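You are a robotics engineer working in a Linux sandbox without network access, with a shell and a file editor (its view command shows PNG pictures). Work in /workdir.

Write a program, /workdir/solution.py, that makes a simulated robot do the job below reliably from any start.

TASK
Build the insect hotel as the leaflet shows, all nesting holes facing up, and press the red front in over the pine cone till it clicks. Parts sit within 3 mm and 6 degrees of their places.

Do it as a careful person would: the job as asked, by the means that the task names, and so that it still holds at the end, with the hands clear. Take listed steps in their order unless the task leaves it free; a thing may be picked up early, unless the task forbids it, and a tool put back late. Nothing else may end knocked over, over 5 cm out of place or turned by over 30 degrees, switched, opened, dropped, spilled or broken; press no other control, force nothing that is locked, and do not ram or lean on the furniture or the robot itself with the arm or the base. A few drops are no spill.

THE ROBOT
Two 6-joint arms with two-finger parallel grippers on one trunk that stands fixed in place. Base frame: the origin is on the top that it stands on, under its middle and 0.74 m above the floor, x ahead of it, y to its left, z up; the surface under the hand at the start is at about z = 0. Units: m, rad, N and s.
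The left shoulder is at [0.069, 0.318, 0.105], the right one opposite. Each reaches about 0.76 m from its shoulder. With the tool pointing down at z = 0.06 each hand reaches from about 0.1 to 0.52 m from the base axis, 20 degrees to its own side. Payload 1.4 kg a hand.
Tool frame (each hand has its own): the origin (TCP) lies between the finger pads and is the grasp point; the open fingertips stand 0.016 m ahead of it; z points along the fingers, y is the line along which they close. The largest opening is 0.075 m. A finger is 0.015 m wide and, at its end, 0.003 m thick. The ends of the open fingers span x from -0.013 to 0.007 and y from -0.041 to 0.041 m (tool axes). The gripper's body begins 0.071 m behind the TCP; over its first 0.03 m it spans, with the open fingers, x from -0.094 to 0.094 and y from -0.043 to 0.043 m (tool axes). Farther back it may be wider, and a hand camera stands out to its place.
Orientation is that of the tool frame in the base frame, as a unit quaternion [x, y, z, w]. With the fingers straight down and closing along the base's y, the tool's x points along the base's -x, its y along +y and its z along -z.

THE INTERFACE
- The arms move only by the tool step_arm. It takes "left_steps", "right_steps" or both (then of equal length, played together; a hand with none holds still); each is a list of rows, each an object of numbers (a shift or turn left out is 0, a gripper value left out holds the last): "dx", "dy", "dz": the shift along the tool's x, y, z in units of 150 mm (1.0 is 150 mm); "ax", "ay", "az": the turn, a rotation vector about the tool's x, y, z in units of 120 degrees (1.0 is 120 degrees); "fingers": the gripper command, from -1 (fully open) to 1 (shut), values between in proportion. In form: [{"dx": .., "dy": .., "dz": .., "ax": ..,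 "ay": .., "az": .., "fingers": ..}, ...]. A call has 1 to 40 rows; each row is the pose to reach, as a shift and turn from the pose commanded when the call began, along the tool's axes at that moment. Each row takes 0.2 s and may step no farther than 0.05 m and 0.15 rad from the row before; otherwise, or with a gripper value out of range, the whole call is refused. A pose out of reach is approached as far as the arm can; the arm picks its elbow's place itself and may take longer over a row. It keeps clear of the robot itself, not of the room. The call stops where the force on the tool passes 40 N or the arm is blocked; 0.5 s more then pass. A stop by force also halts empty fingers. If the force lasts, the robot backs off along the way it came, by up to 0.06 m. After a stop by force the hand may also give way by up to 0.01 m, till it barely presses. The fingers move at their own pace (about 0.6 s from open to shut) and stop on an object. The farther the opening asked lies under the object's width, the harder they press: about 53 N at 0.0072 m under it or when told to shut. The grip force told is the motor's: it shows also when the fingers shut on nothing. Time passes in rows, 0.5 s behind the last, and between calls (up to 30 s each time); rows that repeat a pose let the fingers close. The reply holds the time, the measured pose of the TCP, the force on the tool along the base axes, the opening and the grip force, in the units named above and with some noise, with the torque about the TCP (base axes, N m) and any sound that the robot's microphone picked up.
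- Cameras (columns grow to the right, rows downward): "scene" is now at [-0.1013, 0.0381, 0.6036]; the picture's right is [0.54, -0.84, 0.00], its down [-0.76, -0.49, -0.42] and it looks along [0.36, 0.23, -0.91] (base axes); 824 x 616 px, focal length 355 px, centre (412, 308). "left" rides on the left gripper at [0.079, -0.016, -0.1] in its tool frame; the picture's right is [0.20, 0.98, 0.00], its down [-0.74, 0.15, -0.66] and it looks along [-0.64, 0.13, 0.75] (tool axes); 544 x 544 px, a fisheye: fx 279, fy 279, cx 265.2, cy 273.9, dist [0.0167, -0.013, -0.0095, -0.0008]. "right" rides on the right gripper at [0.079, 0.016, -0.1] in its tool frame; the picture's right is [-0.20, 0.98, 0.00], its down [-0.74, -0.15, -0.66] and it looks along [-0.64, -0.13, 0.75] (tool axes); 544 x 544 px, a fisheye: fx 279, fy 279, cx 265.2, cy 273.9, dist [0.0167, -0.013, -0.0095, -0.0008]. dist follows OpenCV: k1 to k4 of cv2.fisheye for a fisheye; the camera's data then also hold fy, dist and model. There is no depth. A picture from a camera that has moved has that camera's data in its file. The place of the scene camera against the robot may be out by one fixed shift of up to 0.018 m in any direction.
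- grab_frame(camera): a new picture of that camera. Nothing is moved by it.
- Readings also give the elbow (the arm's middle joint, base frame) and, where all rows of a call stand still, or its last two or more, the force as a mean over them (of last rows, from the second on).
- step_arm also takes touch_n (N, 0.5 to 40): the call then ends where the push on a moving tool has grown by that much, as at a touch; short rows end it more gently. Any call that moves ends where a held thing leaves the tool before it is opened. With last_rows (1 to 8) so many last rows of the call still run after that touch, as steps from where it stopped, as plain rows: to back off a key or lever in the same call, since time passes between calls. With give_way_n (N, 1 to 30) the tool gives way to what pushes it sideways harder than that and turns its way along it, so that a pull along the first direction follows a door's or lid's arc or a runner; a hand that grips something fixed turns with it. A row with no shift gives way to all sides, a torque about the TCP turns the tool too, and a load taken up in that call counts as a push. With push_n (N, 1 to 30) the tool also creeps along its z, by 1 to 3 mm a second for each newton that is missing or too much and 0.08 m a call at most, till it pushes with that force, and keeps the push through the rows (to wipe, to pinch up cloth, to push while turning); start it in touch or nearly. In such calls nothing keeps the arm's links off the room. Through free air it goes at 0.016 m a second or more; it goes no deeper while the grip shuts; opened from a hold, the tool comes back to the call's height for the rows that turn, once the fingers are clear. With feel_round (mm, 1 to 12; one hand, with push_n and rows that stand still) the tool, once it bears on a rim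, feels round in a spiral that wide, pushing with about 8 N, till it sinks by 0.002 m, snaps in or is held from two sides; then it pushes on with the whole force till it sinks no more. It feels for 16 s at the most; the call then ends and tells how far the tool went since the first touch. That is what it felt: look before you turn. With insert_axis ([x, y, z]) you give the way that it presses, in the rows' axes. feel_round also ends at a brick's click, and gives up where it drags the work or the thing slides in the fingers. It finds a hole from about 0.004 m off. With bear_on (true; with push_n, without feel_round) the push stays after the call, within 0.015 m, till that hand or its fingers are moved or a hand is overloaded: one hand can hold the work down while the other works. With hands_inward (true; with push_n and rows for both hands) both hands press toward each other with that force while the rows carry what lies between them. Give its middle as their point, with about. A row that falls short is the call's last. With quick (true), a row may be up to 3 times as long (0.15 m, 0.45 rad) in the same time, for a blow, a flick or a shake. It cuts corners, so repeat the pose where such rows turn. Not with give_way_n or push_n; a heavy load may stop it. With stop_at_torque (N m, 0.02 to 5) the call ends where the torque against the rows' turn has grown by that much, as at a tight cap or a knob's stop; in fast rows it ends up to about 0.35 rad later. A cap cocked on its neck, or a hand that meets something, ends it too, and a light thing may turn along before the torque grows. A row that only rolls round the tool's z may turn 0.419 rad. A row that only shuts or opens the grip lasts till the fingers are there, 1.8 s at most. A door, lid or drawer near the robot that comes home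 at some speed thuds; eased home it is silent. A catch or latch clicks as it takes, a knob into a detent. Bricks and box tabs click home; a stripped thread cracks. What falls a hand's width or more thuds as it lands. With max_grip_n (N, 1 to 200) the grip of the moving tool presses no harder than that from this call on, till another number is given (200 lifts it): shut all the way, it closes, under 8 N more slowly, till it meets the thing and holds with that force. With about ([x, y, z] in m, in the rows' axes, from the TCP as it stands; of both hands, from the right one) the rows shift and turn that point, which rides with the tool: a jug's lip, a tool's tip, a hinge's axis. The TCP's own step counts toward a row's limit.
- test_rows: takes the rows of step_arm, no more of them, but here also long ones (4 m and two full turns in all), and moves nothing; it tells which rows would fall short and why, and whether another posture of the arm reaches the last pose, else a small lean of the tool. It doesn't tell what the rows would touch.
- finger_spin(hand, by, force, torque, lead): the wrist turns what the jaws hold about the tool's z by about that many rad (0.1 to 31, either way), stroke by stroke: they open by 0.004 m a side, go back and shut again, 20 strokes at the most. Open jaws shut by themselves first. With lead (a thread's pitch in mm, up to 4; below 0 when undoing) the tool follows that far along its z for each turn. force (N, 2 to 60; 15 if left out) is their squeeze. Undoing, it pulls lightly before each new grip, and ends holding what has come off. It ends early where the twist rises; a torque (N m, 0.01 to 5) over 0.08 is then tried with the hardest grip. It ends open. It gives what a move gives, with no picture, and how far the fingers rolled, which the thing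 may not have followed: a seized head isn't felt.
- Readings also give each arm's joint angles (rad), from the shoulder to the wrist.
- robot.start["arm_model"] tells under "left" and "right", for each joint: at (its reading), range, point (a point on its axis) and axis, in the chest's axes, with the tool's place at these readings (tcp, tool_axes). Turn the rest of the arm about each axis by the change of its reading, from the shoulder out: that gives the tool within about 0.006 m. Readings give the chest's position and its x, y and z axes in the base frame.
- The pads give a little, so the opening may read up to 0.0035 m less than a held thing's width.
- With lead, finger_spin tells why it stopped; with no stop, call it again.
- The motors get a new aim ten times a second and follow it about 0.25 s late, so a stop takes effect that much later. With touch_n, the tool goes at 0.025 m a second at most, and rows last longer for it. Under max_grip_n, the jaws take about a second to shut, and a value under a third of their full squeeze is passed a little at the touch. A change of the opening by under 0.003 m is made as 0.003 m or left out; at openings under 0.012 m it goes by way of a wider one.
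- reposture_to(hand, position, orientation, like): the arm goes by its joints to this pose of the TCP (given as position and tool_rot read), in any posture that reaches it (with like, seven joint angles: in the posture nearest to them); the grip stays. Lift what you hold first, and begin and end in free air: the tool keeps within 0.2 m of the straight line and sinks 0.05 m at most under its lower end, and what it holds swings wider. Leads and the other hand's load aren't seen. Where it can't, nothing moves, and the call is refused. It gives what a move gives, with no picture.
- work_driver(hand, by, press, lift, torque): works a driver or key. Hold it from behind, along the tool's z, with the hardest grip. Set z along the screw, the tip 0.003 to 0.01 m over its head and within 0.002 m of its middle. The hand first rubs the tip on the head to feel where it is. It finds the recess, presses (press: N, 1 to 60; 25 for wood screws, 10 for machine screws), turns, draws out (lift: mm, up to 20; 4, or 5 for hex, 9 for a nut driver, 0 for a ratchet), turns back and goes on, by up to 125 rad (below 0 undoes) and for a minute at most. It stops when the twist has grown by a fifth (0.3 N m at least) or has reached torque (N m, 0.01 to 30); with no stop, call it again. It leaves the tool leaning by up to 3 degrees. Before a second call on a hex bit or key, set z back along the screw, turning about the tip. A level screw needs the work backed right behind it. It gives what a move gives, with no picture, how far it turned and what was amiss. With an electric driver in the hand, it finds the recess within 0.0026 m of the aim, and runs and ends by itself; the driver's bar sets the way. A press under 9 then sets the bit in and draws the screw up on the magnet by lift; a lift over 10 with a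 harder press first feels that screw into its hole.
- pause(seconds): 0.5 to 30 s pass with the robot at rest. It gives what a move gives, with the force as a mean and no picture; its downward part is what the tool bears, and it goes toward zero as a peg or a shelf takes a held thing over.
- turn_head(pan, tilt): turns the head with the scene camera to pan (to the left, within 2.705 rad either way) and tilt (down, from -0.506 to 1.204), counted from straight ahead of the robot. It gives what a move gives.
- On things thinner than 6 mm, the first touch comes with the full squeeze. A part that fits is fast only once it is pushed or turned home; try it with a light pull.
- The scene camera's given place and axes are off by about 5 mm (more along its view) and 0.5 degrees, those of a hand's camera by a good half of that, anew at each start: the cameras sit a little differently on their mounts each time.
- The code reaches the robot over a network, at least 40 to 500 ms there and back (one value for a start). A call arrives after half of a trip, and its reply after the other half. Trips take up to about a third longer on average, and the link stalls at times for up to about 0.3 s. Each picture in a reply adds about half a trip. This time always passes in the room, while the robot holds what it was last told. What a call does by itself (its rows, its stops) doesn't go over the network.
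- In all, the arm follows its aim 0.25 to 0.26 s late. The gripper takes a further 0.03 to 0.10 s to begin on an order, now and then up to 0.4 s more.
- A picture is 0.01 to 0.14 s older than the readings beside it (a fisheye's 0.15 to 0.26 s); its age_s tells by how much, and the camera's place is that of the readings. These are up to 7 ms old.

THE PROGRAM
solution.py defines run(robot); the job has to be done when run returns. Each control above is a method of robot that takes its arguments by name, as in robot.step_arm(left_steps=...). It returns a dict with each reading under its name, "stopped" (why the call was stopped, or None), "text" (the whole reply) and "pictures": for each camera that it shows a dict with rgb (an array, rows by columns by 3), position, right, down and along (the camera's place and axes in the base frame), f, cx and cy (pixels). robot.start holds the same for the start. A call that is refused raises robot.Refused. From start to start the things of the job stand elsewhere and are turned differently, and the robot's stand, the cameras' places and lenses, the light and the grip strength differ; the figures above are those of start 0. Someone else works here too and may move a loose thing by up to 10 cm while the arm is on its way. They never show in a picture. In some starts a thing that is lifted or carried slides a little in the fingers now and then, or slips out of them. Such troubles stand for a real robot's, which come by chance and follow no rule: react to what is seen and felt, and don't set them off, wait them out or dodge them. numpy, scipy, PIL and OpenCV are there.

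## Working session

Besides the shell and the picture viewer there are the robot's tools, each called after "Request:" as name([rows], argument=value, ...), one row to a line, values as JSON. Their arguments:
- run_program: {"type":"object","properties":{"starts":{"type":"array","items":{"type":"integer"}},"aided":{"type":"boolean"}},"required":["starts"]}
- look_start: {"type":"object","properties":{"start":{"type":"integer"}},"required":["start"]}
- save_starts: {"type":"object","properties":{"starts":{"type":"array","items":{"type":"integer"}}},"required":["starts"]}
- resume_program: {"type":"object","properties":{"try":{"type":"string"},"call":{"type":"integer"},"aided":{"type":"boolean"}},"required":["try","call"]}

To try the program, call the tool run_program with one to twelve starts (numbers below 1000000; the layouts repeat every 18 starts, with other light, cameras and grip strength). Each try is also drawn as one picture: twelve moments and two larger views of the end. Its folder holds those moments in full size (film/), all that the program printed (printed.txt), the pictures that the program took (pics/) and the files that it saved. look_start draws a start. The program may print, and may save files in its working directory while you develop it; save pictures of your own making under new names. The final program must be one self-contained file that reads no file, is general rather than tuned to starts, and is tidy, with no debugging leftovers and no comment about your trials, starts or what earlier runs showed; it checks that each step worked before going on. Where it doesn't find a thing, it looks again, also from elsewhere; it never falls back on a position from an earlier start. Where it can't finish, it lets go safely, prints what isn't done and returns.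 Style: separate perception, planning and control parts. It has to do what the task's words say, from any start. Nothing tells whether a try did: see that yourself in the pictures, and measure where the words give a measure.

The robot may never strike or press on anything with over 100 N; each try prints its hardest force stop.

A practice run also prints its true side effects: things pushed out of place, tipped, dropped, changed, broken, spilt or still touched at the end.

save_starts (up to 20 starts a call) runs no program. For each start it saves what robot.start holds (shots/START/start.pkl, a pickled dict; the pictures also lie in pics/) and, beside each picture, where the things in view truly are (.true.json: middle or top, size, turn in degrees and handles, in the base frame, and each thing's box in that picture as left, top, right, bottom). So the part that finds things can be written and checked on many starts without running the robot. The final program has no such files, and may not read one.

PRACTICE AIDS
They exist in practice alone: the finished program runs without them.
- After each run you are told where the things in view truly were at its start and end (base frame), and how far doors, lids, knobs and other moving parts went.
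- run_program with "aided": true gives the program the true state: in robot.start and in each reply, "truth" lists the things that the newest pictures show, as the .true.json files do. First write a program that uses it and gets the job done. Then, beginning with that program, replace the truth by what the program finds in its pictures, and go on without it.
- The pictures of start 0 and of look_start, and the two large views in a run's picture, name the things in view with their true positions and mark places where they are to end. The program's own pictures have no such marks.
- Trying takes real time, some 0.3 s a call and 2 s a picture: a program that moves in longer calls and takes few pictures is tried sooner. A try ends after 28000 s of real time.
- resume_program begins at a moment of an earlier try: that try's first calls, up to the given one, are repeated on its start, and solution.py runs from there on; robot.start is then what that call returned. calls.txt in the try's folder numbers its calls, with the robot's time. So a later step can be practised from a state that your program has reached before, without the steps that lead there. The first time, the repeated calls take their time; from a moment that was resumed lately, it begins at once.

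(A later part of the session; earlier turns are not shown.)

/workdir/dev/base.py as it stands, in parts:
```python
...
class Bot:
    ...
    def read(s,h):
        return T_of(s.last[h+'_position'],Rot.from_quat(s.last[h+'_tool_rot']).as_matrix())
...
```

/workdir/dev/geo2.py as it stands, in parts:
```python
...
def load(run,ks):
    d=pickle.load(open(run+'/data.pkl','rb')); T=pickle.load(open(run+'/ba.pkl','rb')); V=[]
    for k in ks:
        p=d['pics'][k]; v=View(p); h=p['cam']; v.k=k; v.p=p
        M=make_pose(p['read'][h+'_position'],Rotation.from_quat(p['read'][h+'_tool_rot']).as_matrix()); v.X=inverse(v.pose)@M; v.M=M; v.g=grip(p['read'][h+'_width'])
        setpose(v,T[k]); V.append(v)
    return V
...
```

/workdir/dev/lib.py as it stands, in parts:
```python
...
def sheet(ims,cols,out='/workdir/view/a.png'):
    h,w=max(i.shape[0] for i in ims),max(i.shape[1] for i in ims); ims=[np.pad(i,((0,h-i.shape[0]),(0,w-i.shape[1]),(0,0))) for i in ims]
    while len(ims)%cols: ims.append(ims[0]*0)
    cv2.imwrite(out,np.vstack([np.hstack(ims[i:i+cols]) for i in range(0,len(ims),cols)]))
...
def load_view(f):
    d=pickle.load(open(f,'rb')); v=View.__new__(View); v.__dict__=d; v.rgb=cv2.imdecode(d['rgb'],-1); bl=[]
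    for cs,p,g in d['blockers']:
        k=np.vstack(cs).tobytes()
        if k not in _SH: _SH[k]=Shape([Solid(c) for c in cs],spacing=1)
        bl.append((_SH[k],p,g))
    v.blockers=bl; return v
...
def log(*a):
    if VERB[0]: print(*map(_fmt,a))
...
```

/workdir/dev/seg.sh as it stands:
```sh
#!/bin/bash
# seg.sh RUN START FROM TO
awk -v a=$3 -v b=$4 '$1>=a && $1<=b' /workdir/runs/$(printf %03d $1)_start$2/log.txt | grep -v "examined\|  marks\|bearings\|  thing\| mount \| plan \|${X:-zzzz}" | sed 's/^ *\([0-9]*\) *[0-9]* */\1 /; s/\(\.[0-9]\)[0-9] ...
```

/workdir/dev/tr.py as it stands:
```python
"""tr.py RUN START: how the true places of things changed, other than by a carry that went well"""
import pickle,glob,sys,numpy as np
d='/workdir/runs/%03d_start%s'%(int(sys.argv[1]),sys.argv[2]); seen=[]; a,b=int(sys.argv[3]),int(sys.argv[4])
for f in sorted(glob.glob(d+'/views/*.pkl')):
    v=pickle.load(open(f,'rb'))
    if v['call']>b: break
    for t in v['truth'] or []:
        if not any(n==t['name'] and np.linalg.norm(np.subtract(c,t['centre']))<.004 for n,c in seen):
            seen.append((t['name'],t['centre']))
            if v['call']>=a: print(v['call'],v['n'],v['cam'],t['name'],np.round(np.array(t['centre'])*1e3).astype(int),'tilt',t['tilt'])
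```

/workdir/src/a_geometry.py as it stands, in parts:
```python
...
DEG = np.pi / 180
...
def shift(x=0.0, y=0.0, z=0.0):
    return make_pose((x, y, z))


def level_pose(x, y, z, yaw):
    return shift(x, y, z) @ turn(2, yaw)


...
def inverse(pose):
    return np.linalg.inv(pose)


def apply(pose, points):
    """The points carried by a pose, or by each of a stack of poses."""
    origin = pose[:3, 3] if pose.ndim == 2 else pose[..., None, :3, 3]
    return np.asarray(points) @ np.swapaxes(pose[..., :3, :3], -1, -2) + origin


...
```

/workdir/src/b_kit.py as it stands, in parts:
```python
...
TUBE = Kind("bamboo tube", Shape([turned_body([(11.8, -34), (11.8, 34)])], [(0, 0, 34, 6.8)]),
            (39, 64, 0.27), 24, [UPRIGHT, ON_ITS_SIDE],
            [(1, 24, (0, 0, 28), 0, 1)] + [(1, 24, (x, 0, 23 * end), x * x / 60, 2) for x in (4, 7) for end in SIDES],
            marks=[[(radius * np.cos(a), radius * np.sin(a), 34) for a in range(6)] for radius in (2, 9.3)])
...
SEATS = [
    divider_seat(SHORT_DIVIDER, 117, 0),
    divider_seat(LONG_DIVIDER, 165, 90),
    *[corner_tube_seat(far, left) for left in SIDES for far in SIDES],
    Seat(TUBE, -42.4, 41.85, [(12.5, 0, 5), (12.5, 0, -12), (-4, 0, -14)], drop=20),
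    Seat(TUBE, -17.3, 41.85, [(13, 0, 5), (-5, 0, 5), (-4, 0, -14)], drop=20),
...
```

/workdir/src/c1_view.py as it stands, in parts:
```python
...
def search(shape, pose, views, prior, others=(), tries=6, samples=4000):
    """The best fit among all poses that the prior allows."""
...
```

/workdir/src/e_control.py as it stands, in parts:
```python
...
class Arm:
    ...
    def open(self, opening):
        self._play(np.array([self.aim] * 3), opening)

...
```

```bash
cd /workdir
cat dev/lib.py | head -40; cat > dev/cell.py <<'EOF'
# cell.py RUN START.. : true positions of the seated parts vs their seats after each SEATED line
exec(open('/workdir/dev/lib.py').read())
import re,sys,pickle
def errs(T):
    h=[t for t in T if t['name']=='insect hotel case']
    return h
run=int(sys.argv[1])
for s in sys.argv[2:]:
    d=f'/workdir/runs/{run:03d}_start{s}'; print('==',s)
    O={0:(.35,.25),1:(.4,.2),7:(.4,.2),13:(.4,.2),4:(.4,.1),8:(.4,.1),11:(.4,.1),12:(.4,.1),16:(.4,-.05),10:(.4,-.1),6:(.4,-.2)}.get(int(s)%18,(.4,0))
    for l in open(d+'/log.txt'):
        if 'SEATED bamboo' not in l: continue
        T=pickle.load(open(d+'/views/%03d.pkl'%int(l.split()[-1]),'rb'))['truth']
        dv=[t for t in T if t['name']=='short divider']
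        H=level_pose(*dv[0]['centre'][:2],0,((dv[0]['yaw']+90)%180-90)*DEG) if dv else shift(O[0]-.105,O[1]+.02)
        out={}
        for t in T:
            if t['name']!='bamboo tube': continue
            p=apply(inverse(H),t['centre']); e=[(np.linalg.norm((p-S.pose[:3,3])[:2]),i,p-S.pose[:3,3]) for i,S in enumerate(SEATS) if S.kind is TUBE]; m=min(e,key=lambda x:x[0])
            if m[0]<.03: out[m[1]]='%d:%d,%d,%d%s'%(m[1],*np.round(m[2]*1e3),'/%d'%t['tilt'] if t['tilt'] else '')
        print(l.split()[0],*[out[k] for k in sorted(out)])
EOF
python dev/cell.py 15 24 26 28 29 30
```

```text
import glob,pickle,sys,time,json,os
os.environ.setdefault('OMP_NUM_THREADS','1'); os.environ.setdefault('OPENBLAS_NUM_THREADS','1')
for _f in sorted(glob.glob('/workdir/src/*.py')): exec(compile(open(_f).read(),_f,'exec'))
np.set_printoptions(precision=2,suppress=True,linewidth=200)
OFF={0:(.35,.25),1:(.4,.2),7:(.4,.2),13:(.4,.2),4:(.4,.1),8:(.4,.1),11:(.4,.1),12:(.4,.1),16:(.4,-.05),10:(.4,-.1),6:(.4,-.2)}
def true_hotel(s): o=OFF.get(s%18,(.4,0)); return shift(o[0]-.105,o[1]+.02)
BYNAME={k.name:k for k in KINDS}
def draw(v,items,sc=1,gam=1):
    im=cv2.resize((255*(v.rgb/255.)**gam).astype(np.uint8),None,fx=sc,fy=sc,interpolation=cv2.INTER_CUBIC)
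    for n,it in enumerate(items):
        for u in v.outline(*it)[2]: cv2.circle(im,tuple((((u+.5)*sc-.5)*16).round().astype(int)),8,[(0,255,255),(255,0,255),(0,255,0),(0,0,255)][n%4],-1,cv2.LINE_AA,4)
    return np.ascontiguousarray(im[...,::-1])
def sheet(ims,cols,out='/workdir/view/a.png'):
    h,w=max(i.shape[0] for i in ims),max(i.shape[1] for i in ims); ims=[np.pad(i,((0,h-i.shape[0]),(0,w-i.shape[1]),(0,0))) for i in ims]
    while len(ims)%cols: ims.append(ims[0]*0)
    cv2.imwrite(out,np.vstack([np.hstack(ims[i:i+cols]) for i in range(0,len(ims),cols)]))
_SH={}
def load_view(f):
    d=pickle.load(open(f,'rb')); v=View.__new__(View); v.__dict__=d; v.rgb=cv2.imdecode(d['rgb'],-1); bl=[]
    for cs,p,g in d['blockers']:
        k=np.vstack(cs).tobytes()
        if k not in _SH: _SH[k]=Shape([Solid(c) for c in cs],spacing=1)
        bl.append((_SH[k],p,g))
    v.blockers=bl; return v
def rundir(s,n=None): return sorted(glob.glob('/workdir/runs/%s_start%d'%('%03d'%n if n else '*',s)))[-1]
def survey_dir(s): return rundir(s,9 if s in(0,5) else 10 if s in(2,3,4,6,7,8,9) else 11)
def run_hotel(d):
    w=[l for l in open(d+'/log.txt') if ' hotel <' in l][0].split('<')[1].split(); return level_pose(float(w[0])*MM,float(w[1])*MM,0,float(w[3][3:])*DEG)
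def load_run(d): return run_hotel(d),[load_view(f) for f in sorted(glob.glob(d+'/views/*.pkl'))]
exec(open('/workdir/dev/hooks.py').read().split('def log')[0])
VERB=[os.environ.get('V')]
def log(*a):
    if VERB[0]: print(*map(_fmt,a))
def all_truth(s,V,H):
    out=[]
    for v in V[::-1]:
        for t in v.truth or []:
            if t['name'] in [*BYNAME,'gable front'] and not any(o['name']==t['name'] and np.linalg.norm(np.subtract(o['centre'],t['centre']))<.01 for o in out): out.append(dict(t))
    for t in out: t['p']=apply(H@inverse(true_hotel(s)),t['centre']); t['kind']=BYNAME.get(t['name'],FRONT)
    return out
== 24
118 2:0,0,0
135 2:0,0,0 3:-1,0,0
151 2:0,0,0 3:-1,0,0 4:1,0,0
167 2:0,0,0 3:-1,0,0 4:1,0,0 5:0,-1,0
184 2:0,0,0 3:-1,0,0 4:1,0,0 5:0,-1,0 6:0,0,0
200 2:-1,0,0 3:-1,0,0 4:1,0,0 5:0,-1,0 6:0,0,0 7:-1,1,0
381 2:-1,0,0 3:-1,0,0 4:0,0,0 5:-1,-1,0 6:0,0,0 7:-1,1,0 13:1,1,0
424 2:0,-1,0 3:0,-1,0 4:0,-1,0 5:-1,-1,0 6:0,0,0 7:-1,0,0 13:-2,0,0 14:-3,-1,0
== 26
113 2:1,0,0
129 2:1,0,0 3:0,0,0
145 2:1,0,0 3:0,0,0 4:1,-1,0
161 2:1,0,0 3:0,0,0 4:1,-1,0 5:0,-1,0
177 2:1,0,0 3:-1,0,0 4:1,-1,0 5:0,-1,0 6:0,1,0
193 2:1,0,0 3:-1,0,0 4:1,-1,0 5:0,-1,0 6:0,1,0 7:0,1,0
298 2:0,0,0 3:-1,0,0 4:0,0,0 5:-1,-1,0 6:0,1,0 7:0,1,0 13:0,1,0
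337 2:0,0,0 3:-1,0,0 4:0,0,0 5:-1,0,0 6:-1,1,0 7:-1,1,0 13:1,0,0 14:0,0,0
== 28
113 2:1,1,0
164 2:1,1,0 3:0,1,0
180 2:1,1,0 3:0,1,0 4:1,0,0
198 2:1,1,0 3:0,1,0 4:1,0,0 5:0,0,0
217 2:1,1,0 3:0,1,0 4:1,0,0 5:0,0,0 6:1,0,0
233 2:1,1,0 3:-1,1,0 4:1,0,0 5:-1,0,0 6:0,1,0 7:-1,-1,0
341 2:0,0,0 3:-1,0,0 4:0,-1,0 5:-1,-1,0 6:0,0,0 7:-1,-2,0 13:0,-1,0
382 2:0,0,0 3:-1,0,0 4:0,-1,0 5:-1,-1,0 6:0,0,0 7:-1,-2,0 13:0,0,0 14:-1,-1,0
== 29
134 2:0,0,0
150 2:0,0,0 3:-1,0,0
166 2:-1,1,0 3:-1,1,0 4:1,1,0
184 2:-1,1,0 3:-1,1,0 4:1,1,0 5:1,0,0
207 2:-1,1,0 3:-1,1,0 4:1,1,0 5:1,0,0 6:0,1,0
571 2:-4,-7,0 3:-1,1,0 4:1,1,0 5:-1,-1,0 6:5,-3,0 13:0,0,0
606 2:-4,-7,0 3:-1,1,0 4:1,1,0 5:-1,-1,0 6:5,-3,0 13:0,0,0 14:0,0,0
== 30
121 2:0,-1,0
153 2:0,-1,0 3:0,-1,0
171 2:1,0,0 3:1,0,0 4:1,0,0
188 2:1,-1,0 3:1,0,0 4:1,0,0 5:0,2,0
204 2:1,-1,0 3:0,1,0 4:1,0,0 5:0,2,0 6:1,2,0
220 2:1,0,0 3:0,1,0 4:1,0,0 5:0,2,0 6:1,2,0 7:-1,2,0
370 2:0,-1,0 3:0,0,0 4:1,-1,0 5:0,1,0 6:1,1,0 7:-1,1,0 13:0,0,0
404 2:0,-1,0 3:0,0,0 4:1,-1,0 5:0,1,0 6:1,1,0 7:-1,1,0 13:0,0,0 14:-1,0,0
```

```bash
cd /workdir && dev/seg.sh 15 29 207 250 | head -40; python dev/tr.py 15 29 207 300 | head -20
```

```text
207 hotel 0.791 570 [-1.1 0.5 -1.3 2.7 1.8 -14.9] 60
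207 SEATED bamboo tube 0.7 [0.3 0.5 -0.2 -1.7 -22.4 -0.2] T [0.8 0.0 -0.0] tilt 0 60
209 ends bamboo tube <176.0 441.2 12.0 yaw-132.2 lean-89.1,-0.9 LYING> [1.7 0.0]
209 LEG bamboo tube left <176.0 441.2 12.0 yaw-132.2 lean-89.1,-0.9 LYING> grasp <149.0 440.8 20.0 yaw0.9 lean-0.1,-0.2 DOWN> to <258.5 668.
212 closely bamboo tube <174.2 441.5 10.7 yaw-160.9 lean-89.1,-0.8 LYING> 0.746 1 [-1.8 0.3 -1.2 -0.4 6.2 -2.5] 62
217 at grasp [-0.0 0.5 2.3] T [0.3 -0.6 1.2] tilt 90
218 shut 22.4 24 [-0.4 0.9 1.3 -2.0 4.6 2.2]
220 in hand 0.688 71 [0.7 0.4 -1.3 3.1 56.3 -2.6] 64
221 ! left 40 stopped: stopped in row 9 (left hand): the held thing left the tool; the commanded pose is now the measured one
221 MISHAP the left arm was stopped on its way
221 forget bamboo tube <176.3 442.8 38.9 yaw6.1 lean-87.4,-0.8 LYING>
232 survey 4 missing
236 ends bamboo tube <161.9 441.0 11.4 yaw139.5 lean-87.6,2.3 LYING> [1.7 0.0]
236 LEG bamboo tube left <161.9 441.0 11.4 yaw139.5 lean-87.6,2.3 LYING> grasp <132.2 442.2 19.4 yaw-2.4 lean19.7,-0.6 DOWN> to None
239 closely bamboo tube <160.3 440.9 10.0 yaw141.7 lean-87.3,2.7 LYING> 0.7 1 [-1.6 -0.1 -1.3 -0.4 -0.1 -6.3] 70
242 at grasp [-2.4 4.0 4.1] T [-1.6 -0.0 1.9] tilt 90
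243 MISHAP the fingers don't get round the bamboo tube
243 LEG bamboo tube left <160.3 440.9 10.0 yaw141.7 lean-87.3,2.7 LYING> grasp <130.6 442.3 18.0 yaw-2.8 lean19.7,-0.7 DOWN> to None
245 closely bamboo tube <160.2 440.6 9.8 yaw149.9 lean-87.3,2.7 LYING> 0.797 1 [-0.0 -0.2 -0.2 -0.1 1.3 0.1] 72
248 at grasp [-2.1 3.6 5.4] T [-1.6 0.2 2.1] tilt 90
249 MISHAP the fingers don't get round the bamboo tube
207 60 left bamboo tube [253 163  54] tilt 0
220 64 left bamboo tube [162 444  39] tilt 90
224 65 scene bamboo tube [145 442  12] tilt 90
274 82 left bamboo tube [522 386  73] tilt 68
276 83 left bamboo tube [246 671  44] tilt 89
281 84 left bamboo tube [245 672  12] tilt 90
294 88 left bamboo tube [246 674  36] tilt 90
297 89 left bamboo tube [216 626  43] tilt 89
```

```bash
cd /workdir && X="in hand\|hotel" dev/seg.sh 15 29 250 420 | head -70
```

```text
253 ends bamboo tube <175.1 349.0 11.7 yaw-178.0 lean-89.5,-0.5 LYING> [0.0 -0.5]
255 ends bamboo tube <173.4 351.0 8.4 yaw-179.9 lean-89.3,-0.1 LYING> [0.0 -1.0]
259 ends bamboo tube <536.1 385.1 23.1 yaw-18.8 lean66.9,-0.1> [0.0 0.0]
261 ends bamboo tube <536.1 385.1 23.1 yaw-18.8 lean66.9,-0.1> [0.0 0.0]
263 ends bamboo tube <536.1 385.1 23.1 yaw-18.8 lean66.9,-0.1> [0.0 0.0]
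265 ends bamboo tube <536.1 385.1 23.1 yaw-18.8 lean66.9,-0.1> [0.0 0.0]
265 LEG bamboo tube left <536.1 385.1 23.1 yaw-18.8 lean66.9,-0.1> grasp <508.2 386.7 23.9 yaw-178.6 lean32.8,-7.5 DOWN> to <258.5 668.9 11.
267 closely bamboo tube <536.0 385.3 23.1 yaw-18.5 lean66.5,-0.1> 0.708 0.967 [-0.1 0.2 0.0 -0.1 -7.1 -0.0] 80
271 at grasp [0.1 -1.1 1.2] T [-0.3 -1.1 -0.1] tilt 68
272 shut 22.4 24 [-0.4 -1.2 0.8 -0.7 2.0 5.6]
277 put down [-0.2 0.9 1.4 -1.6 1.0 -2.8]
281 ends bamboo tube <258.5 668.9 11.8 yaw0.0 lean90.0,0.0 LYING> [0.0 -0.7]
283 ends bamboo tube <266.4 669.6 9.0 yaw177.8 lean89.0,0.6 LYING> [0.0 -1.5]
283 LEG bamboo tube left <266.4 669.6 9.0 yaw177.8 lean89.0,0.6 LYING> grasp <288.5 669.9 20.7 yaw-179.4 lean-0.8,0.0 DOWN> to <228.5 623.9 
285 closely bamboo tube <258.7 670.9 9.6 yaw178.6 lean88.8,0.8 LYING> 0.813 1 [-7.6 1.3 0.6 -0.1 2.6 2.1] 86
291 at grasp [0.5 1.0 -1.4] T [-0.2 0.0 2.3] tilt 90
292 shut 22.4 24 [0.1 0.5 -2.0 -2.2 3.6 -2.9]
298 put down [-0.2 -0.1 0.3 3.9 0.8 1.1]
300 LEG bamboo tube left <228.5 623.9 11.8 yaw150.0 lean-60.0,30.0 LYING> grasp <201.5 639.5 19.2 yaw-30.0 lean25.7,-14.5 DOWN> to None
302 closely bamboo tube <227.9 621.9 10.7 yaw131.9 lean-59.8,30.2 LYING> 0.8 1 [-0.6 -2.0 -1.1 0.5 0.4 -4.0] 90
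306 at grasp [-1.4 0.6 1.6] T [1.6 1.9 1.2] tilt 90
307 shut 22.7 24 [-1.2 -0.5 1.1 -2.0 -2.7 -0.3]
313 start [-0.1 -0.0 2.3] room -16.4
316 reached [-0.4 -2.1 43.0] [-4.0 0.1 38.0] [-9.0 -20.7 1.9] [-0.4, -0.3, -0.8]
320 start [0.7 -0.7 2.7] room -15.5
322 reached [0.8 -2.7 45.8] [-4.0 0.1 38.0] [-10.7 -27.3 -1.7] [1.8, -0.1, 1.4]
326 start [3.5 -3.7 10.7] room -16.4
330 reached [17.0 -7.7 64.5] [-4.0 0.1 38.0] [-33.8 -112.5 -12.8] [-0.1, 0.4, 9.2]
331 MISHAP the bamboo tube doesn't go in
335 put down [-0.8 -0.3 1.2 0.2 -0.8 1.0]
337 LEG bamboo tube left <227.9 621.9 10.7 yaw131.9 lean-59.8,30.2 LYING> grasp <202.1 636.9 18.6 yaw-30.2 lean17.2,-9.9 DOWN> to None
339 closely bamboo tube <228.1 621.5 10.5 yaw-15.5 lean-59.8,30.2 LYING> 0.818 1 [0.2 -0.4 -0.2 -0.9 -2.2 0.4] 97
344 at grasp [-0.6 -1.2 0.4] T [0.3 2.4 1.5] tilt 90
345 shut 22.4 24 [-0.2 -1.2 0.3 -2.4 -0.7 1.7]
351 start [3.5 -2.5 11.2] room -18
355 reached [16.8 -7.9 64.5] [-4.0 0.2 38.0] [-55.9 -124.8 35.5] [-0.1, -0.1, 11.0]
359 start [4.2 -4.7 10.7] room -18.1
363 reached [15.7 -7.0 65.4] [-4.0 0.2 38.0] [-49.7 -115.1 32.2] [1.0, -1.0, 12.7]
367 start [3.4 -5.2 10.7] room -18.2
371 reached [14.6 -6.5 65.4] [-4.0 0.2 38.0] [-39.2 -110.1 23.2] [-0.8, -1.4, 12.0]
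372 MISHAP the bamboo tube doesn't go in
376 put down [0.1 -0.5 1.9 4.0 -1.6 3.4]
378 LEG bamboo tube left <228.1 621.5 10.5 yaw-15.5 lean-59.8,30.2 LYING> grasp <202.4 636.5 18.3 yaw-30.2 lean17.3,-9.9 DOWN> to None
380 closely bamboo tube <225.8 622.1 10.6 yaw-18.6 lean-61.1,28.9 LYING> 0.815 1 [-2.4 0.6 0.2 -0.8 -1.9 23.4] 104
384 at grasp [0.0 -0.8 1.7] T [1.7 1.8 1.3] tilt 90
385 shut 22.7 24 [0.5 -1.3 0.9 1.3 -2.3 2.3]
391 start [5.2 -7.2 10.1] room -17
395 reached [13.2 -7.1 65.1] [-4.0 0.2 38.0] [-43.4 -105.7 22.7] [-0.1, -1.9, 11.6]
399 start [4.5 -4.5 10.5] room -17.1
403 reached [13.5 -8.3 64.8] [-4.0 0.2 38.0] [-45.4 -105.7 23.8] [-1.5, -1.7, 11.6]
407 start [3.7 -2.7 10.7] room -17.3
411 reached [13.0 -8.2 65.1] [-4.0 0.2 38.0] [-45.7 -108.9 17.7] [-0.7, -1.9, 12.6]
412 MISHAP the bamboo tube doesn't go in
416 put down [-0.1 0.4 1.9 -0.0 -1.2 0.0]
418 GIVEN UP bamboo tube the bamboo tube doesn't go in
418 LEG drilled block left <162.6 -76.7 33.3 yaw86.2 lean-0.3,-0.5> grasp <162.6 -74.6 69.0 yaw86.1 lean-0.4,-9.5 DOWN> to None
```

```bash
cd /workdir && cat > dev/seated.py <<'EOF'
import glob,re,sys,collections,numpy as np
np.set_printoptions(precision=1,suppress=True,linewidth=200)
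R=collections.defaultdict(list)
for run in sys.argv[1:]:
  for f in glob.glob(f'/workdir/runs/{int(run):03d}_start*/log.txt'):
    for l in open(f):
        m=re.search(r'SEATED ([a-z ]+) ([\d.]+) \[([^\]]*)\]',l)
        if m: R[m[1]].append([float(m[2]),*map(float,m[3].split())])
for k,v in R.items():
    v=np.array(v); print(k,len(v),'sup %.2f %.2f'%(v[:,0].min(),np.median(v[:,0])),'min',v[:,1:].min(0),'max',v[:,1:].max(0))
EOF
python dev/seated.py 15; X="in hand" dev/seg.sh 15 24 480 600 | grep -A32 "LEG roof" | head -60
```

```text
short divider 8 sup 0.68 0.83 min [  0.3  -1.7  -1.8 -59.9  -0.1  -1.2] max [ 0.6  1.1 -0.8 62.9 16.4  4.1]
long divider 8 sup 0.87 0.92 min [ -0.4  -0.6   0.1 -13.1  -8.5  -6.6] max [ 0.2  0.   1.2 -2.4 -1.4  0.3]
bamboo tube 61 sup 0.60 0.82 min [ -1.2  -1.3  -1.4 -25.9 -22.4  -4.2] max [  1.8   3.2   1.2 128.1  18.3   7.3]
drilled block 23 sup 0.57 0.76 min [ -0.9  -1.   -0.6 -15.9  -8.4 -13.5] max [ 1.2  1.1  1.5 13.2  7.9 10.7]
nesting brick 8 sup 0.80 0.85 min [ -1.3  -1.   -0.8  -2.7  -3.8 -13.3] max [ 0.1  0.9  0.1  2.9 13.5  7.8]
reed bundle 8 sup 0.60 0.62 min [ -1.4  -1.7  -3.2 -48.6   2.6  -3.8] max [ 0.9  1.8  0.6 48.3 40.4 12.7]
pine cone 7 sup 0.00 0.02 min [ -1.2  -1.2  -0.9  -0.3 -16.9  -3.3] max [1.7 0.7 2.3 8.5 6.  1. ]
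red front 7 sup 0.82 0.84 min [ -1.1  -0.3  -2.4 -30.8 -38.3  -5.1] max [ 2.   1.2  1.6 35.  -1.2 13. ]
roof board 14 sup 0.36 0.79 min [ -2.7  -0.7  -4.7 -43.4  -8.2 -10.2] max [ 0.6  2.4  3.9 14.2 24.1  6.5]
487 LEG roof board right <416.8 -456.8 49.8 yaw0.3 lean-0.2,-0.7> grasp <411.8 -457.3 90.2 yaw179.9 lean30.2,0.7 DOWN> to None
489 closely roof board <421.5 -462.8 51.1 yaw0.7 lean-1.7,-5.6> 0.484 1 [4.6 -6.0 1.2 86.0 -26.2 8.2] 144
492 at grasp [0.0 0.2 -0.6] T [-4.9 1.8 0.3] tilt 9
493 shut 8.2 8.6 [-0.2 2.1 -1.9 12.4 1.9 -4.1]
497 hotel 0.838 143 [0.9 -0.6 0.0 0.8 -2.5 -13.2] 147
498 start [-0.4 0.5 -2.9] room 8.82
501 reached [-0.4 -2.5 54.6] [-2.2 -2.1 36.0] [9.4 -32.5 5.8] [0.0, 0.4, 8.6]
504 hotel 0.845 120 [1.8 -1.1 -0.7 1.4 -6.8 -8.9] 148
505 start [-1.5 0.5 -0.8] room 12.1
506 reached [-6.6 4.9 47.5] [-2.4 -2.2 36.0] [29.5 -7.1 11.4] [-1.6, 1.9, 6.8]
509 hotel 0.881 162 [1.6 -1.4 -0.7 0.6 -9.6 -10.5] 149
510 start [-2.2 0.0 -1.8] room 12.9
512 reached [-5.8 5.1 46.6] [-2.5 -2.1 36.0] [20.6 -8.5 14.0] [-0.5, 2.1, 6.9]
513 MISHAP the roof board doesn't go in
516 put down [4.0 -0.5 8.7 0.4 -23.5 -7.4]
518 LEG roof board right <416.1 -522.1 51.1 yaw-0.4 lean-0.4,-1.6> grasp <410.9 -523.2 91.5 yaw178.7 lean30.4,1.2 DOWN> to None
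520 closely roof board <422.2 -531.3 51.0 yaw0.6 lean-1.0,-2.6> 0.596 1 [6.1 -9.3 -0.1 17.5 -11.5 17.0] 151
526 at grasp [-0.9 -1.1 0.8] T [-3.2 47.4 -9.9] tilt 62
527 shut 8.3 8.6 [-1.0 4.0 0.7 25.8 -0.5 -5.3]
531 hotel 0.8 190 [1.0 -1.1 -0.3 0.2 -5.3 -12.0] 154
532 start [1.8 -5.8 22.6] room -0.177
536 reached [-10.0 18.9 39.6] [-2.3 -2.1 36.0] [57.9 8.7 13.9] [-8.0, 6.3, 11.8]
537 reached [-10.5 20.6 29.4] [-1.0 -1.0 -0.0] [78.7 -9.4 34.7] [-9.8, 3.9, 25.3]
538 reached [17.2 -1.5 17.8] [-1.0 -1.0 -0.0] [7.2 -69.2 5.9] [0.3, -1.2, 13.8]
539 reached [24.6 -6.1 11.1] [-1.0 -1.0 -0.0] [2.0 -74.9 1.8] [1.0, -2.1, 11.2]
540 reached [28.0 -8.0 7.6] [-1.0 -1.0 -0.0] [-6.8 -81.1 -8.7] [2.2, -1.7, 9.8]
543 hotel 0.824 212 [4.0 -0.4 -0.2 1.7 0.1 -35.1] 155
544 start [-1.1 -1.4 -0.7] room 2.85
545 reached [-0.7 -1.5 35.8] [-2.2 -2.1 36.0] [-0.2 -5.8 1.7] [0.0, 0.5, 0.5]
546 reached [0.0 -1.3 -1.8] [-1.0 -1.0 -2.0] [-1.0 -7.4 1.4] [-0.9, 0.7, 1.9]
549 hotel 0.841 166 [3.3 -0.8 -0.0 -0.2 0.1 -34.5] 156
549 SEATED roof board 0.824 [0.5 -0.4 -4.7 4.9 -1.8 6.5] T [-4.4 -372.6 -24.5] tilt 90 156
549 LEG roof board right <421.5 -462.8 51.1 yaw0.7 lean-1.7,-5.6> grasp <417.9 -466.9 92.5 yaw179.7 lean11.7,5.6 DOWN> to <112.0 -548.3 39.5
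551 closely roof board <420.1 -460.1 51.1 yaw0.1 lean-1.7,-5.5> 0.265 0.9 [-1.3 2.7 0.1 -1.1 -0.2 -10.1] 157
551 forget roof board <421.5 -462.8 51.1 yaw0.7 lean-1.7,-5.6>
552 MISHAP a part isn't where it was
560 survey 4 missing
560 MISHAP no roof board can be reached
560 MISHAP no roof board can be reached
560 MISHAP no roof board can be reached
560 MISHAP no roof board can be reached
560 MISHAP no roof board can be reached
560 GIVEN UP roof board no roof board can be reached
561 end cpu 119 MB 373
```

```bash
cd /workdir && dev/seg.sh 15 24 489 546 | grep "in hand"; grep -h "closely roof" runs/015_start*/log.txt | cut -c1-130 | awk '{print $11}' | tr '\n' ' '; cat dev/show.py; python - <<'EOF'
exec(open('/workdir/dev/lib.py').read())
sheet([load_view('/workdir/runs/015_start24/views/%03d.pkl'%n).rgb[...,::-1] for n in (144,146,147,155)],2)
EOF
```

```text
495 in hand 0.733 151 [3.5 0.2 -2.4 -16.5 27.6 13.4] 146
497 in hand 0.808 153 [0.4 -0.9 3.6 -11.6 8.3 7.1] 147
504 in hand 0.809 153 [0.9 -0.5 0.9 0.6 32.4 -3.8] 148
509 in hand 0.825 153 [0.2 -0.1 0.8 -0.6 5.8 3.2] 149
515 in hand 0.655 153 [0.0 0.1 -0.3 1.9 7.6 -1.7] 150
529 in hand 0.6 161 [6.6 2.7 -7.9 -54.7 21.3 25.7] 153
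531 in hand 0.7 162 [-2.5 -2.0 1.5 31.6 -30.4 -8.6] 154
543 in hand 0.802 157 [-4.0 -1.4 4.8 -14.6 -80.3 1.6] 155
0.707 0.685 0.722 0.687 0.7 0.707 0.73 0.484 0.596 0.265 0.751 0.728 0.71 0.75 0.607 0.6 0.705 0.626 0.769 0.783 0.741 0.887 0.678 0.812 0.796 0.798 0.681 0.744 0.678 0.713 0.738 0.727 0.767 0.728 0.691 exec(open('/workdir/dev/lib.py').read())
def crop(v,p,items,half=60,sc=2,gam=.7):
    im=np.pad(draw(v,items,sc,gam),((half*sc,)*2,(half*sc,)*2,(0,0))); u=(v.project(p)*sc).astype(int).clip(0,None)
    return im[u[1]:u[1]+2*half*sc,u[0]:u[0]+2*half*sc]
if __name__=='__main__':
  ims=[]
  for s in map(int,sys.argv[1:]):
    H,V=load_run(survey_dir(s)); T=all_truth(s,V,H); S=[(BYNAME[n],p) for n,p in pickle.load(open('/workdir/dev/scene%d.pkl'%s,'rb'))]
    for t in T:
        if not any(k is t['kind'] and np.linalg.norm(apply(p,(k.shape.corners.min(0)+k.shape.corners.max(0))/2)-t['p'])<.0035 for k,p in S):
            print(s,t['name'],t['centre'],t['tilt']); vs=best_views(V,t['kind'].shape,make_pose(t['p']),[(HOTEL,H)])
            row=[crop(v,t['p'],[(k.shape,p) for k,p in S]) for v in vs]; ims+=row+[np.zeros((240,240,3),np.uint8)]*(4-len(row))
  sheet(ims,8)
```

View /workdir/view/a.png

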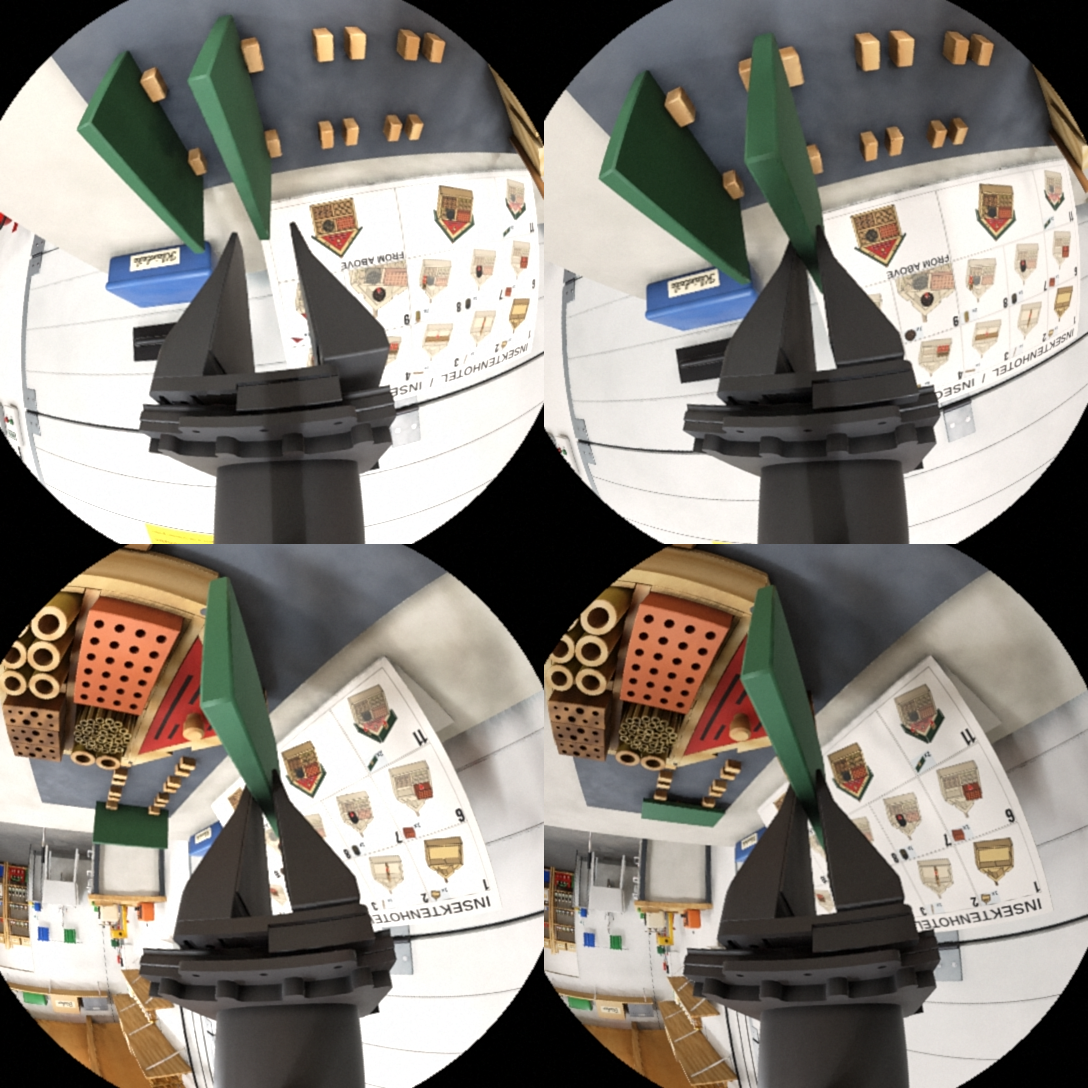

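```bash
cd /workdir && cat src/c1_view.py
```

```text
# =============================================================================
# Perception
# =============================================================================

class View:
    """A picture with its lens, the camera's pose and the things known to stand in its way."""

    def __init__(self, picture):
        axes = np.array([picture["right"], picture["down"], picture["along"]], float).T
        self.pose = make_pose(picture["position"], Rotation.from_matrix(axes).as_matrix())
        self.rgb = np.asarray(picture["rgb"], np.uint8)
        self.focal = np.array([picture["f"], picture.get("fy", picture["f"])], float)
        self.centre = np.array([picture["cx"], picture["cy"]], float)
        self.fisheye = np.array(picture["dist"], float) if picture.get("model") == "fisheye" else None
        self.blockers = []
        self.white = np.full(3, 180.0)

    @functools.lru_cache(maxsize=8)
    def channels(self):
        """Brightness and two colour differences."""
        red, green, blue = cv2.split(self.rgb.astype(np.float32))
        return cv2.merge([cv2.GaussianBlur(0.3 * red + 0.5 * green + 0.2 * blue, (0, 0), 0.6),
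                          cv2.GaussianBlur(red - green, (0, 0), 0.9),
                          cv2.GaussianBlur(0.5 * (red + green) - blue, (0, 0), 0.9)])

    @functools.lru_cache(maxsize=8)
    def smoothed(self):
        return cv2.GaussianBlur(self.rgb, (0, 0), 1.0)

    def colours(self, points):
        """Red, green and blue where the points show, with the table taken as white."""
        pixels = np.clip(self.project(points).round().astype(int), 0, np.array(self.rgb.shape[1::-1]) - 1)
        return self.smoothed()[pixels[..., 1], pixels[..., 0]] / self.white

    def tints(self, points):
        return tints_of(self.colours(points))

    def for_edges_of(self, kind):
        """The view in which to fit such a part: for a scaly one, one that shows its silhouette only."""
        if not kind.scaly:
            return self
        view = copy.copy(self)
        mask = cv2.GaussianBlur(200.0 * has_colour(tints_of(self.smoothed() / self.white), kind.colour), (0, 0), 2)
        view.rgb = np.dstack([mask.astype(np.uint8)] * 3)
        return view

    @property
    def eye(self):
        return self.pose[:3, 3]

    def project(self, points):
        local = (points - self.eye) @ self.pose[:3, :3]
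        if self.fisheye is None:
            return self.centre + self.focal * local[..., :2] / np.maximum(local[..., 2:], 1e-3)
        radius = np.maximum(np.hypot(local[..., 0], local[..., 1]), 1e-9)
        angle = np.minimum(np.arctan2(radius, local[..., 2]), 1.4)
        bent = angle * np.polyval([*self.fisheye[::-1], 1.0], angle ** 2)
        return self.centre + self.focal * local[..., :2] * (bent / radius)[..., None]

    def contains(self, pixels, border=4):
        size = np.array(self.rgb.shape[1::-1])
        inside = np.all((pixels >= border) & (pixels < size - 1 - border), axis=-1)
        if self.fisheye is not None:
            inside &= np.linalg.norm(pixels - self.centre, axis=-1) < 1.07 * self.focal[0] - border
        return inside

    def shows(self, points, others=()):
        """Which points lie in the picture and not behind a blocker or another (shape, pose)."""
        shown = self.contains(self.project(points))
        for shape, pose, grown in [*self.blockers, *((shape, pose, 0.7 * MM) for shape, pose in others)]:
            back = inverse(pose)
            eye = apply(back, self.eye)
            local = apply(back, points)
            near = shown & (np.linalg.norm(np.cross(eye, unit(local - eye)), axis=1) < shape.radius + grown)
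            if near.any():
                shown[near] = ~shape.hides(local[near], eye, grown)
        return shown

    def outline(self, shape, pose, others=()):
        """The shape's visible edge samples: indices, points, pixels and normals in the picture."""
        chosen = shape.visible(apply(inverse(pose), self.eye))
        chosen = chosen[self.shows(apply(pose, shape.points[chosen]), others)]
        points = apply(pose, shape.points[chosen])
        pixels = self.project(points)
        along = self.project(points + 0.1 * MM * shape.tangents[chosen] @ pose[:3, :3].T) - pixels
        return chosen, points, pixels, unit(along)[:, ::-1] * [1, -1]

    def edge_strength(self, pixels, normals, reach):
        """The contrast across each edge sample at whole pixel steps from -reach to reach."""
        steps = np.arange(-reach - 0.5, reach + 1)[None, :, None]
        line = pixels[:, None] + steps * normals[:, None]
        along = (normals[:, ::-1] * [1, -1])[:, None]
        profile = sum(sample(self.channels(), line + side * along) for side in (-1.5, 0, 1.5)) / 3
        return np.linalg.norm(np.diff(profile, axis=1), axis=2)

    @functools.lru_cache(maxsize=6)
    def edge_map(self, blur):
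        """Where there are edges and how they run: their normals at the doubled angle, blurred."""
        dy, dx = np.gradient(self.channels(), axis=(0, 1))
        xx, yy, xy = (dx * dx).sum(axis=2), (dy * dy).sum(axis=2), (dx * dy).sum(axis=2)
        return cv2.GaussianBlur(np.dstack([xx - yy, 2 * xy]) / (xx + yy + 100.0)[..., None], (0, 0), blur)


def tints_of(colours):
    """Hue, saturation and value."""
    if not colours.size:
        return colours
    return cv2.cvtColor(colours.astype(np.float32).reshape(1, -1, 3), cv2.COLOR_RGB2HSV).reshape(colours.shape)


def has_colour(tints, colour):
    lowest, highest, palest = colour
    return ((tints[..., 0] - lowest) % 360 <= highest - lowest) & (tints[..., 1] >= palest) & (tints[..., 2] > 0.05)


def likeness(tints, colour):
    """One for the colour itself, zero for the grey of table and mat, and a share for what may be any part."""
    return np.where(has_colour(tints, colour), 1.0, 0.4 * has_colour(tints, ANY_PART))


def sample(image, pixels):
    """The image's values at a two-dimensional array of pixels."""
    return cv2.remap(image, pixels.astype(np.float32), None, cv2.INTER_LINEAR, borderMode=cv2.BORDER_REPLICATE)


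class EdgeMatches:
    """The edges that a picture shows near the outline of a shape."""

    FAINTEST = 2.0

    def __init__(self, view, shape, pose, reach, others=()):
        self.view = view
        self.chosen, points, self.pixels, self.normals = view.outline(shape, pose, others)
        self.local = shape.points[self.chosen]
        sight = apply(inverse(pose), view.eye) - self.local
        crease = np.sum(sight * shape.first[self.chosen], axis=1) * np.sum(sight * shape.second[self.chosen], axis=1) > 0
        self.worth = np.where(shape.on_hole[self.chosen], 0.05, np.where(crease, 0.35, 1.0))
        if not len(points):
            return
        strength = view.edge_strength(self.pixels, self.normals, reach + 1)
        before, here, after = strength[:, :-2], strength[:, 1:-1], strength[:, 2:]
        peak = (here >= before) & (here > after) & (here > self.FAINTEST)
        fraction = 0.5 * (after - before) / np.maximum(2 * here - before - after, 1e-6)
        self.offsets = np.arange(-reach, reach + 1) + np.where(peak, fraction, 0.0)
        self.salience = peak * here ** 2 / (here ** 2 + 25.0) * np.sqrt(here / strength.max(axis=1, keepdims=True).clip(1e-6))
        moved = view.project(points[:, None] + 0.1 * MM * np.eye(3)) - self.pixels[:, None]
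        self.pull = np.sum(moved * self.normals[:, None], axis=2) / (0.1 * MM)

    def residuals(self, pose, tolerance):
        """For each sample the way to its likeliest edge (pixels), that edge's weight, and the Jacobian."""
        points = apply(pose, self.local)
        moved = np.sum((self.view.project(points) - self.pixels) * self.normals, axis=1)
        gaps = self.offsets - moved[:, None]
        weights = self.salience / (1 + (gaps / tolerance) ** 2) ** 2
        best = np.arange(len(gaps)), weights.argmax(axis=1)
        return gaps[best], weights[best], np.hstack([self.pull, np.cross(points - pose[:3, 3], self.pull)])


class Fit:
    """A shape's pose, fitted to the edges in some views.

    `prior` is the information that ties it to `expected`. `support` is the share of the outline
    that the pictures confirm, `count` the number of samples in view, `information` what they tell.
    """

    NOISE = 0.8

    def __init__(self, shape, pose, views, prior, reach=6, others=(), expected=None):
        expected = pose if expected is None else expected
        self.pose, self.support, self.count, self.information = pose, 0.0, 0, np.zeros((6, 6))
        for reach in [step for step in (24, 12, 6, 3) if step <= reach] + [2]:
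            matches = [EdgeMatches(view, shape, self.pose, reach, others) for view in views]
            matches = [match for match in matches if len(match.chosen)]
            if not matches:
                self.support, self.count = 0.0, 0
                return
            for tolerance in reach * np.array([0.8, 0.6, 0.45, 0.45]):
                gaps, weights, jacobian = self._stack(matches, tolerance)
                weighted = jacobian.T * weights / (self.NOISE * max(1.0, reach / 3)) ** 2
                self.information = weighted @ jacobian
                pull = weighted @ gaps - prior @ difference(self.pose, expected)
                self.pose = nudged(self.pose, np.linalg.solve(self.information + prior, pull))
        weights = self._stack(matches, 1.8)[1]
        self.support, self.count = np.average(weights, weights=np.concatenate([m.worth for m in matches])), len(weights)

    def _stack(self, matches, tolerance):
        return [np.concatenate(column) for column in zip(*(m.residuals(self.pose, tolerance) for m in matches))]


def edge_score(view, shape, poses, blur, others=()):
    """How well the picture's edges run along the shape's outline, for a stack of similar poses."""
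    chosen, _, _, normals = view.outline(shape, poses[0], others)
    stride = 1 + len(chosen) // 150
    chosen, normals = chosen[::stride], normals[::stride]
    if len(chosen) < 8:
        return np.zeros(len(poses))
    points = shape.points[chosen] @ poses[:, :3, :3].transpose(0, 2, 1) + poses[:, None, :3, 3]
    doubled = np.stack([normals[:, 0] ** 2 - normals[:, 1] ** 2, 2 * normals[:, 0] * normals[:, 1]], axis=1)
    return np.sum(sample(view.edge_map(blur), view.project(points)) * doubled, axis=2).mean(axis=1)


def search(shape, pose, views, prior, others=(), tries=6, samples=4000):
    """The best fit among all poses that the prior allows."""
    changes = np.random.default_rng(0).multivariate_normal(np.zeros(6), np.linalg.inv(prior), samples)
    changes[0] = 0
    poses = nudged(pose, changes)
    scores = sum(edge_score(view, shape, poses, 4.0, others) for view in views)
    fits = [Fit(shape, start, views, prior, 12, others, pose) for start in poses[np.argsort(-scores)[:tries]]]
    return max(fits, key=lambda fit: fit.support)
```

```bash
cd /workdir
grep -h -B7 "SEATED pine" runs/015_start*/log.txt | grep "SEATED\|start" | cut -c10-170 | sed 's/\[[^]]*\] TRUE/TRUE/'; python - <<'EOF'
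exec(open('/workdir/dev/lib.py').read())
ims=[]
for s in (26,28,30):
    n=[int(l.split()[-1]) for l in open(f'/workdir/runs/015_start{s}/log.txt') if 'SEATED pine' in l][0]
    ims+=[load_view(f'/workdir/runs/015_start{s}/views/%03d.pkl'%k).rgb[60:360,120:420,::-1] for k in (n-4,n-2,n-1,n)]
sheet(ims,4)
EOF
```

```text
   start [-1.29 -1.14 -1.16] room -30.2
 SEATED pine cone 0.072 TRUE-believed [4.2 -5.6 0.5] tilt 0 [] 156
   start [1.01 -0.04 0.38] room -11.7
 SEATED pine cone 0.0214 TRUE-believed [-7.4 0.6 0.5] tilt 0 [] 176
   start [-0.85 -0.34 -1.19] room -21.4
 SEATED pine cone 0.0228 TRUE-believed [-0.21 0.15 0.50] tilt 0 [] 133
   start [0.42 0.22 0.07] room -24
 SEATED pine cone 0 TRUE-believed [-0.20 1.33 0.50] tilt 0 [] 110
   start [-0.34 -0.28 -0.78] room -23.6
 SEATED pine cone 0.12 TRUE-believed [6.3 4.4 0.5] tilt 0 [] 124
   start [-0.34 0.18 1.08] room -27.3
 SEATED pine cone 0 TRUE-believed [0.85 -1.30 0.50] tilt 0 [] 166
   start [-0.18 1.65 -0.20] room -30.2
 SEATED pine cone 0.272 TRUE-believed [0.44 2.90 0.50] tilt 0 [] 132
```

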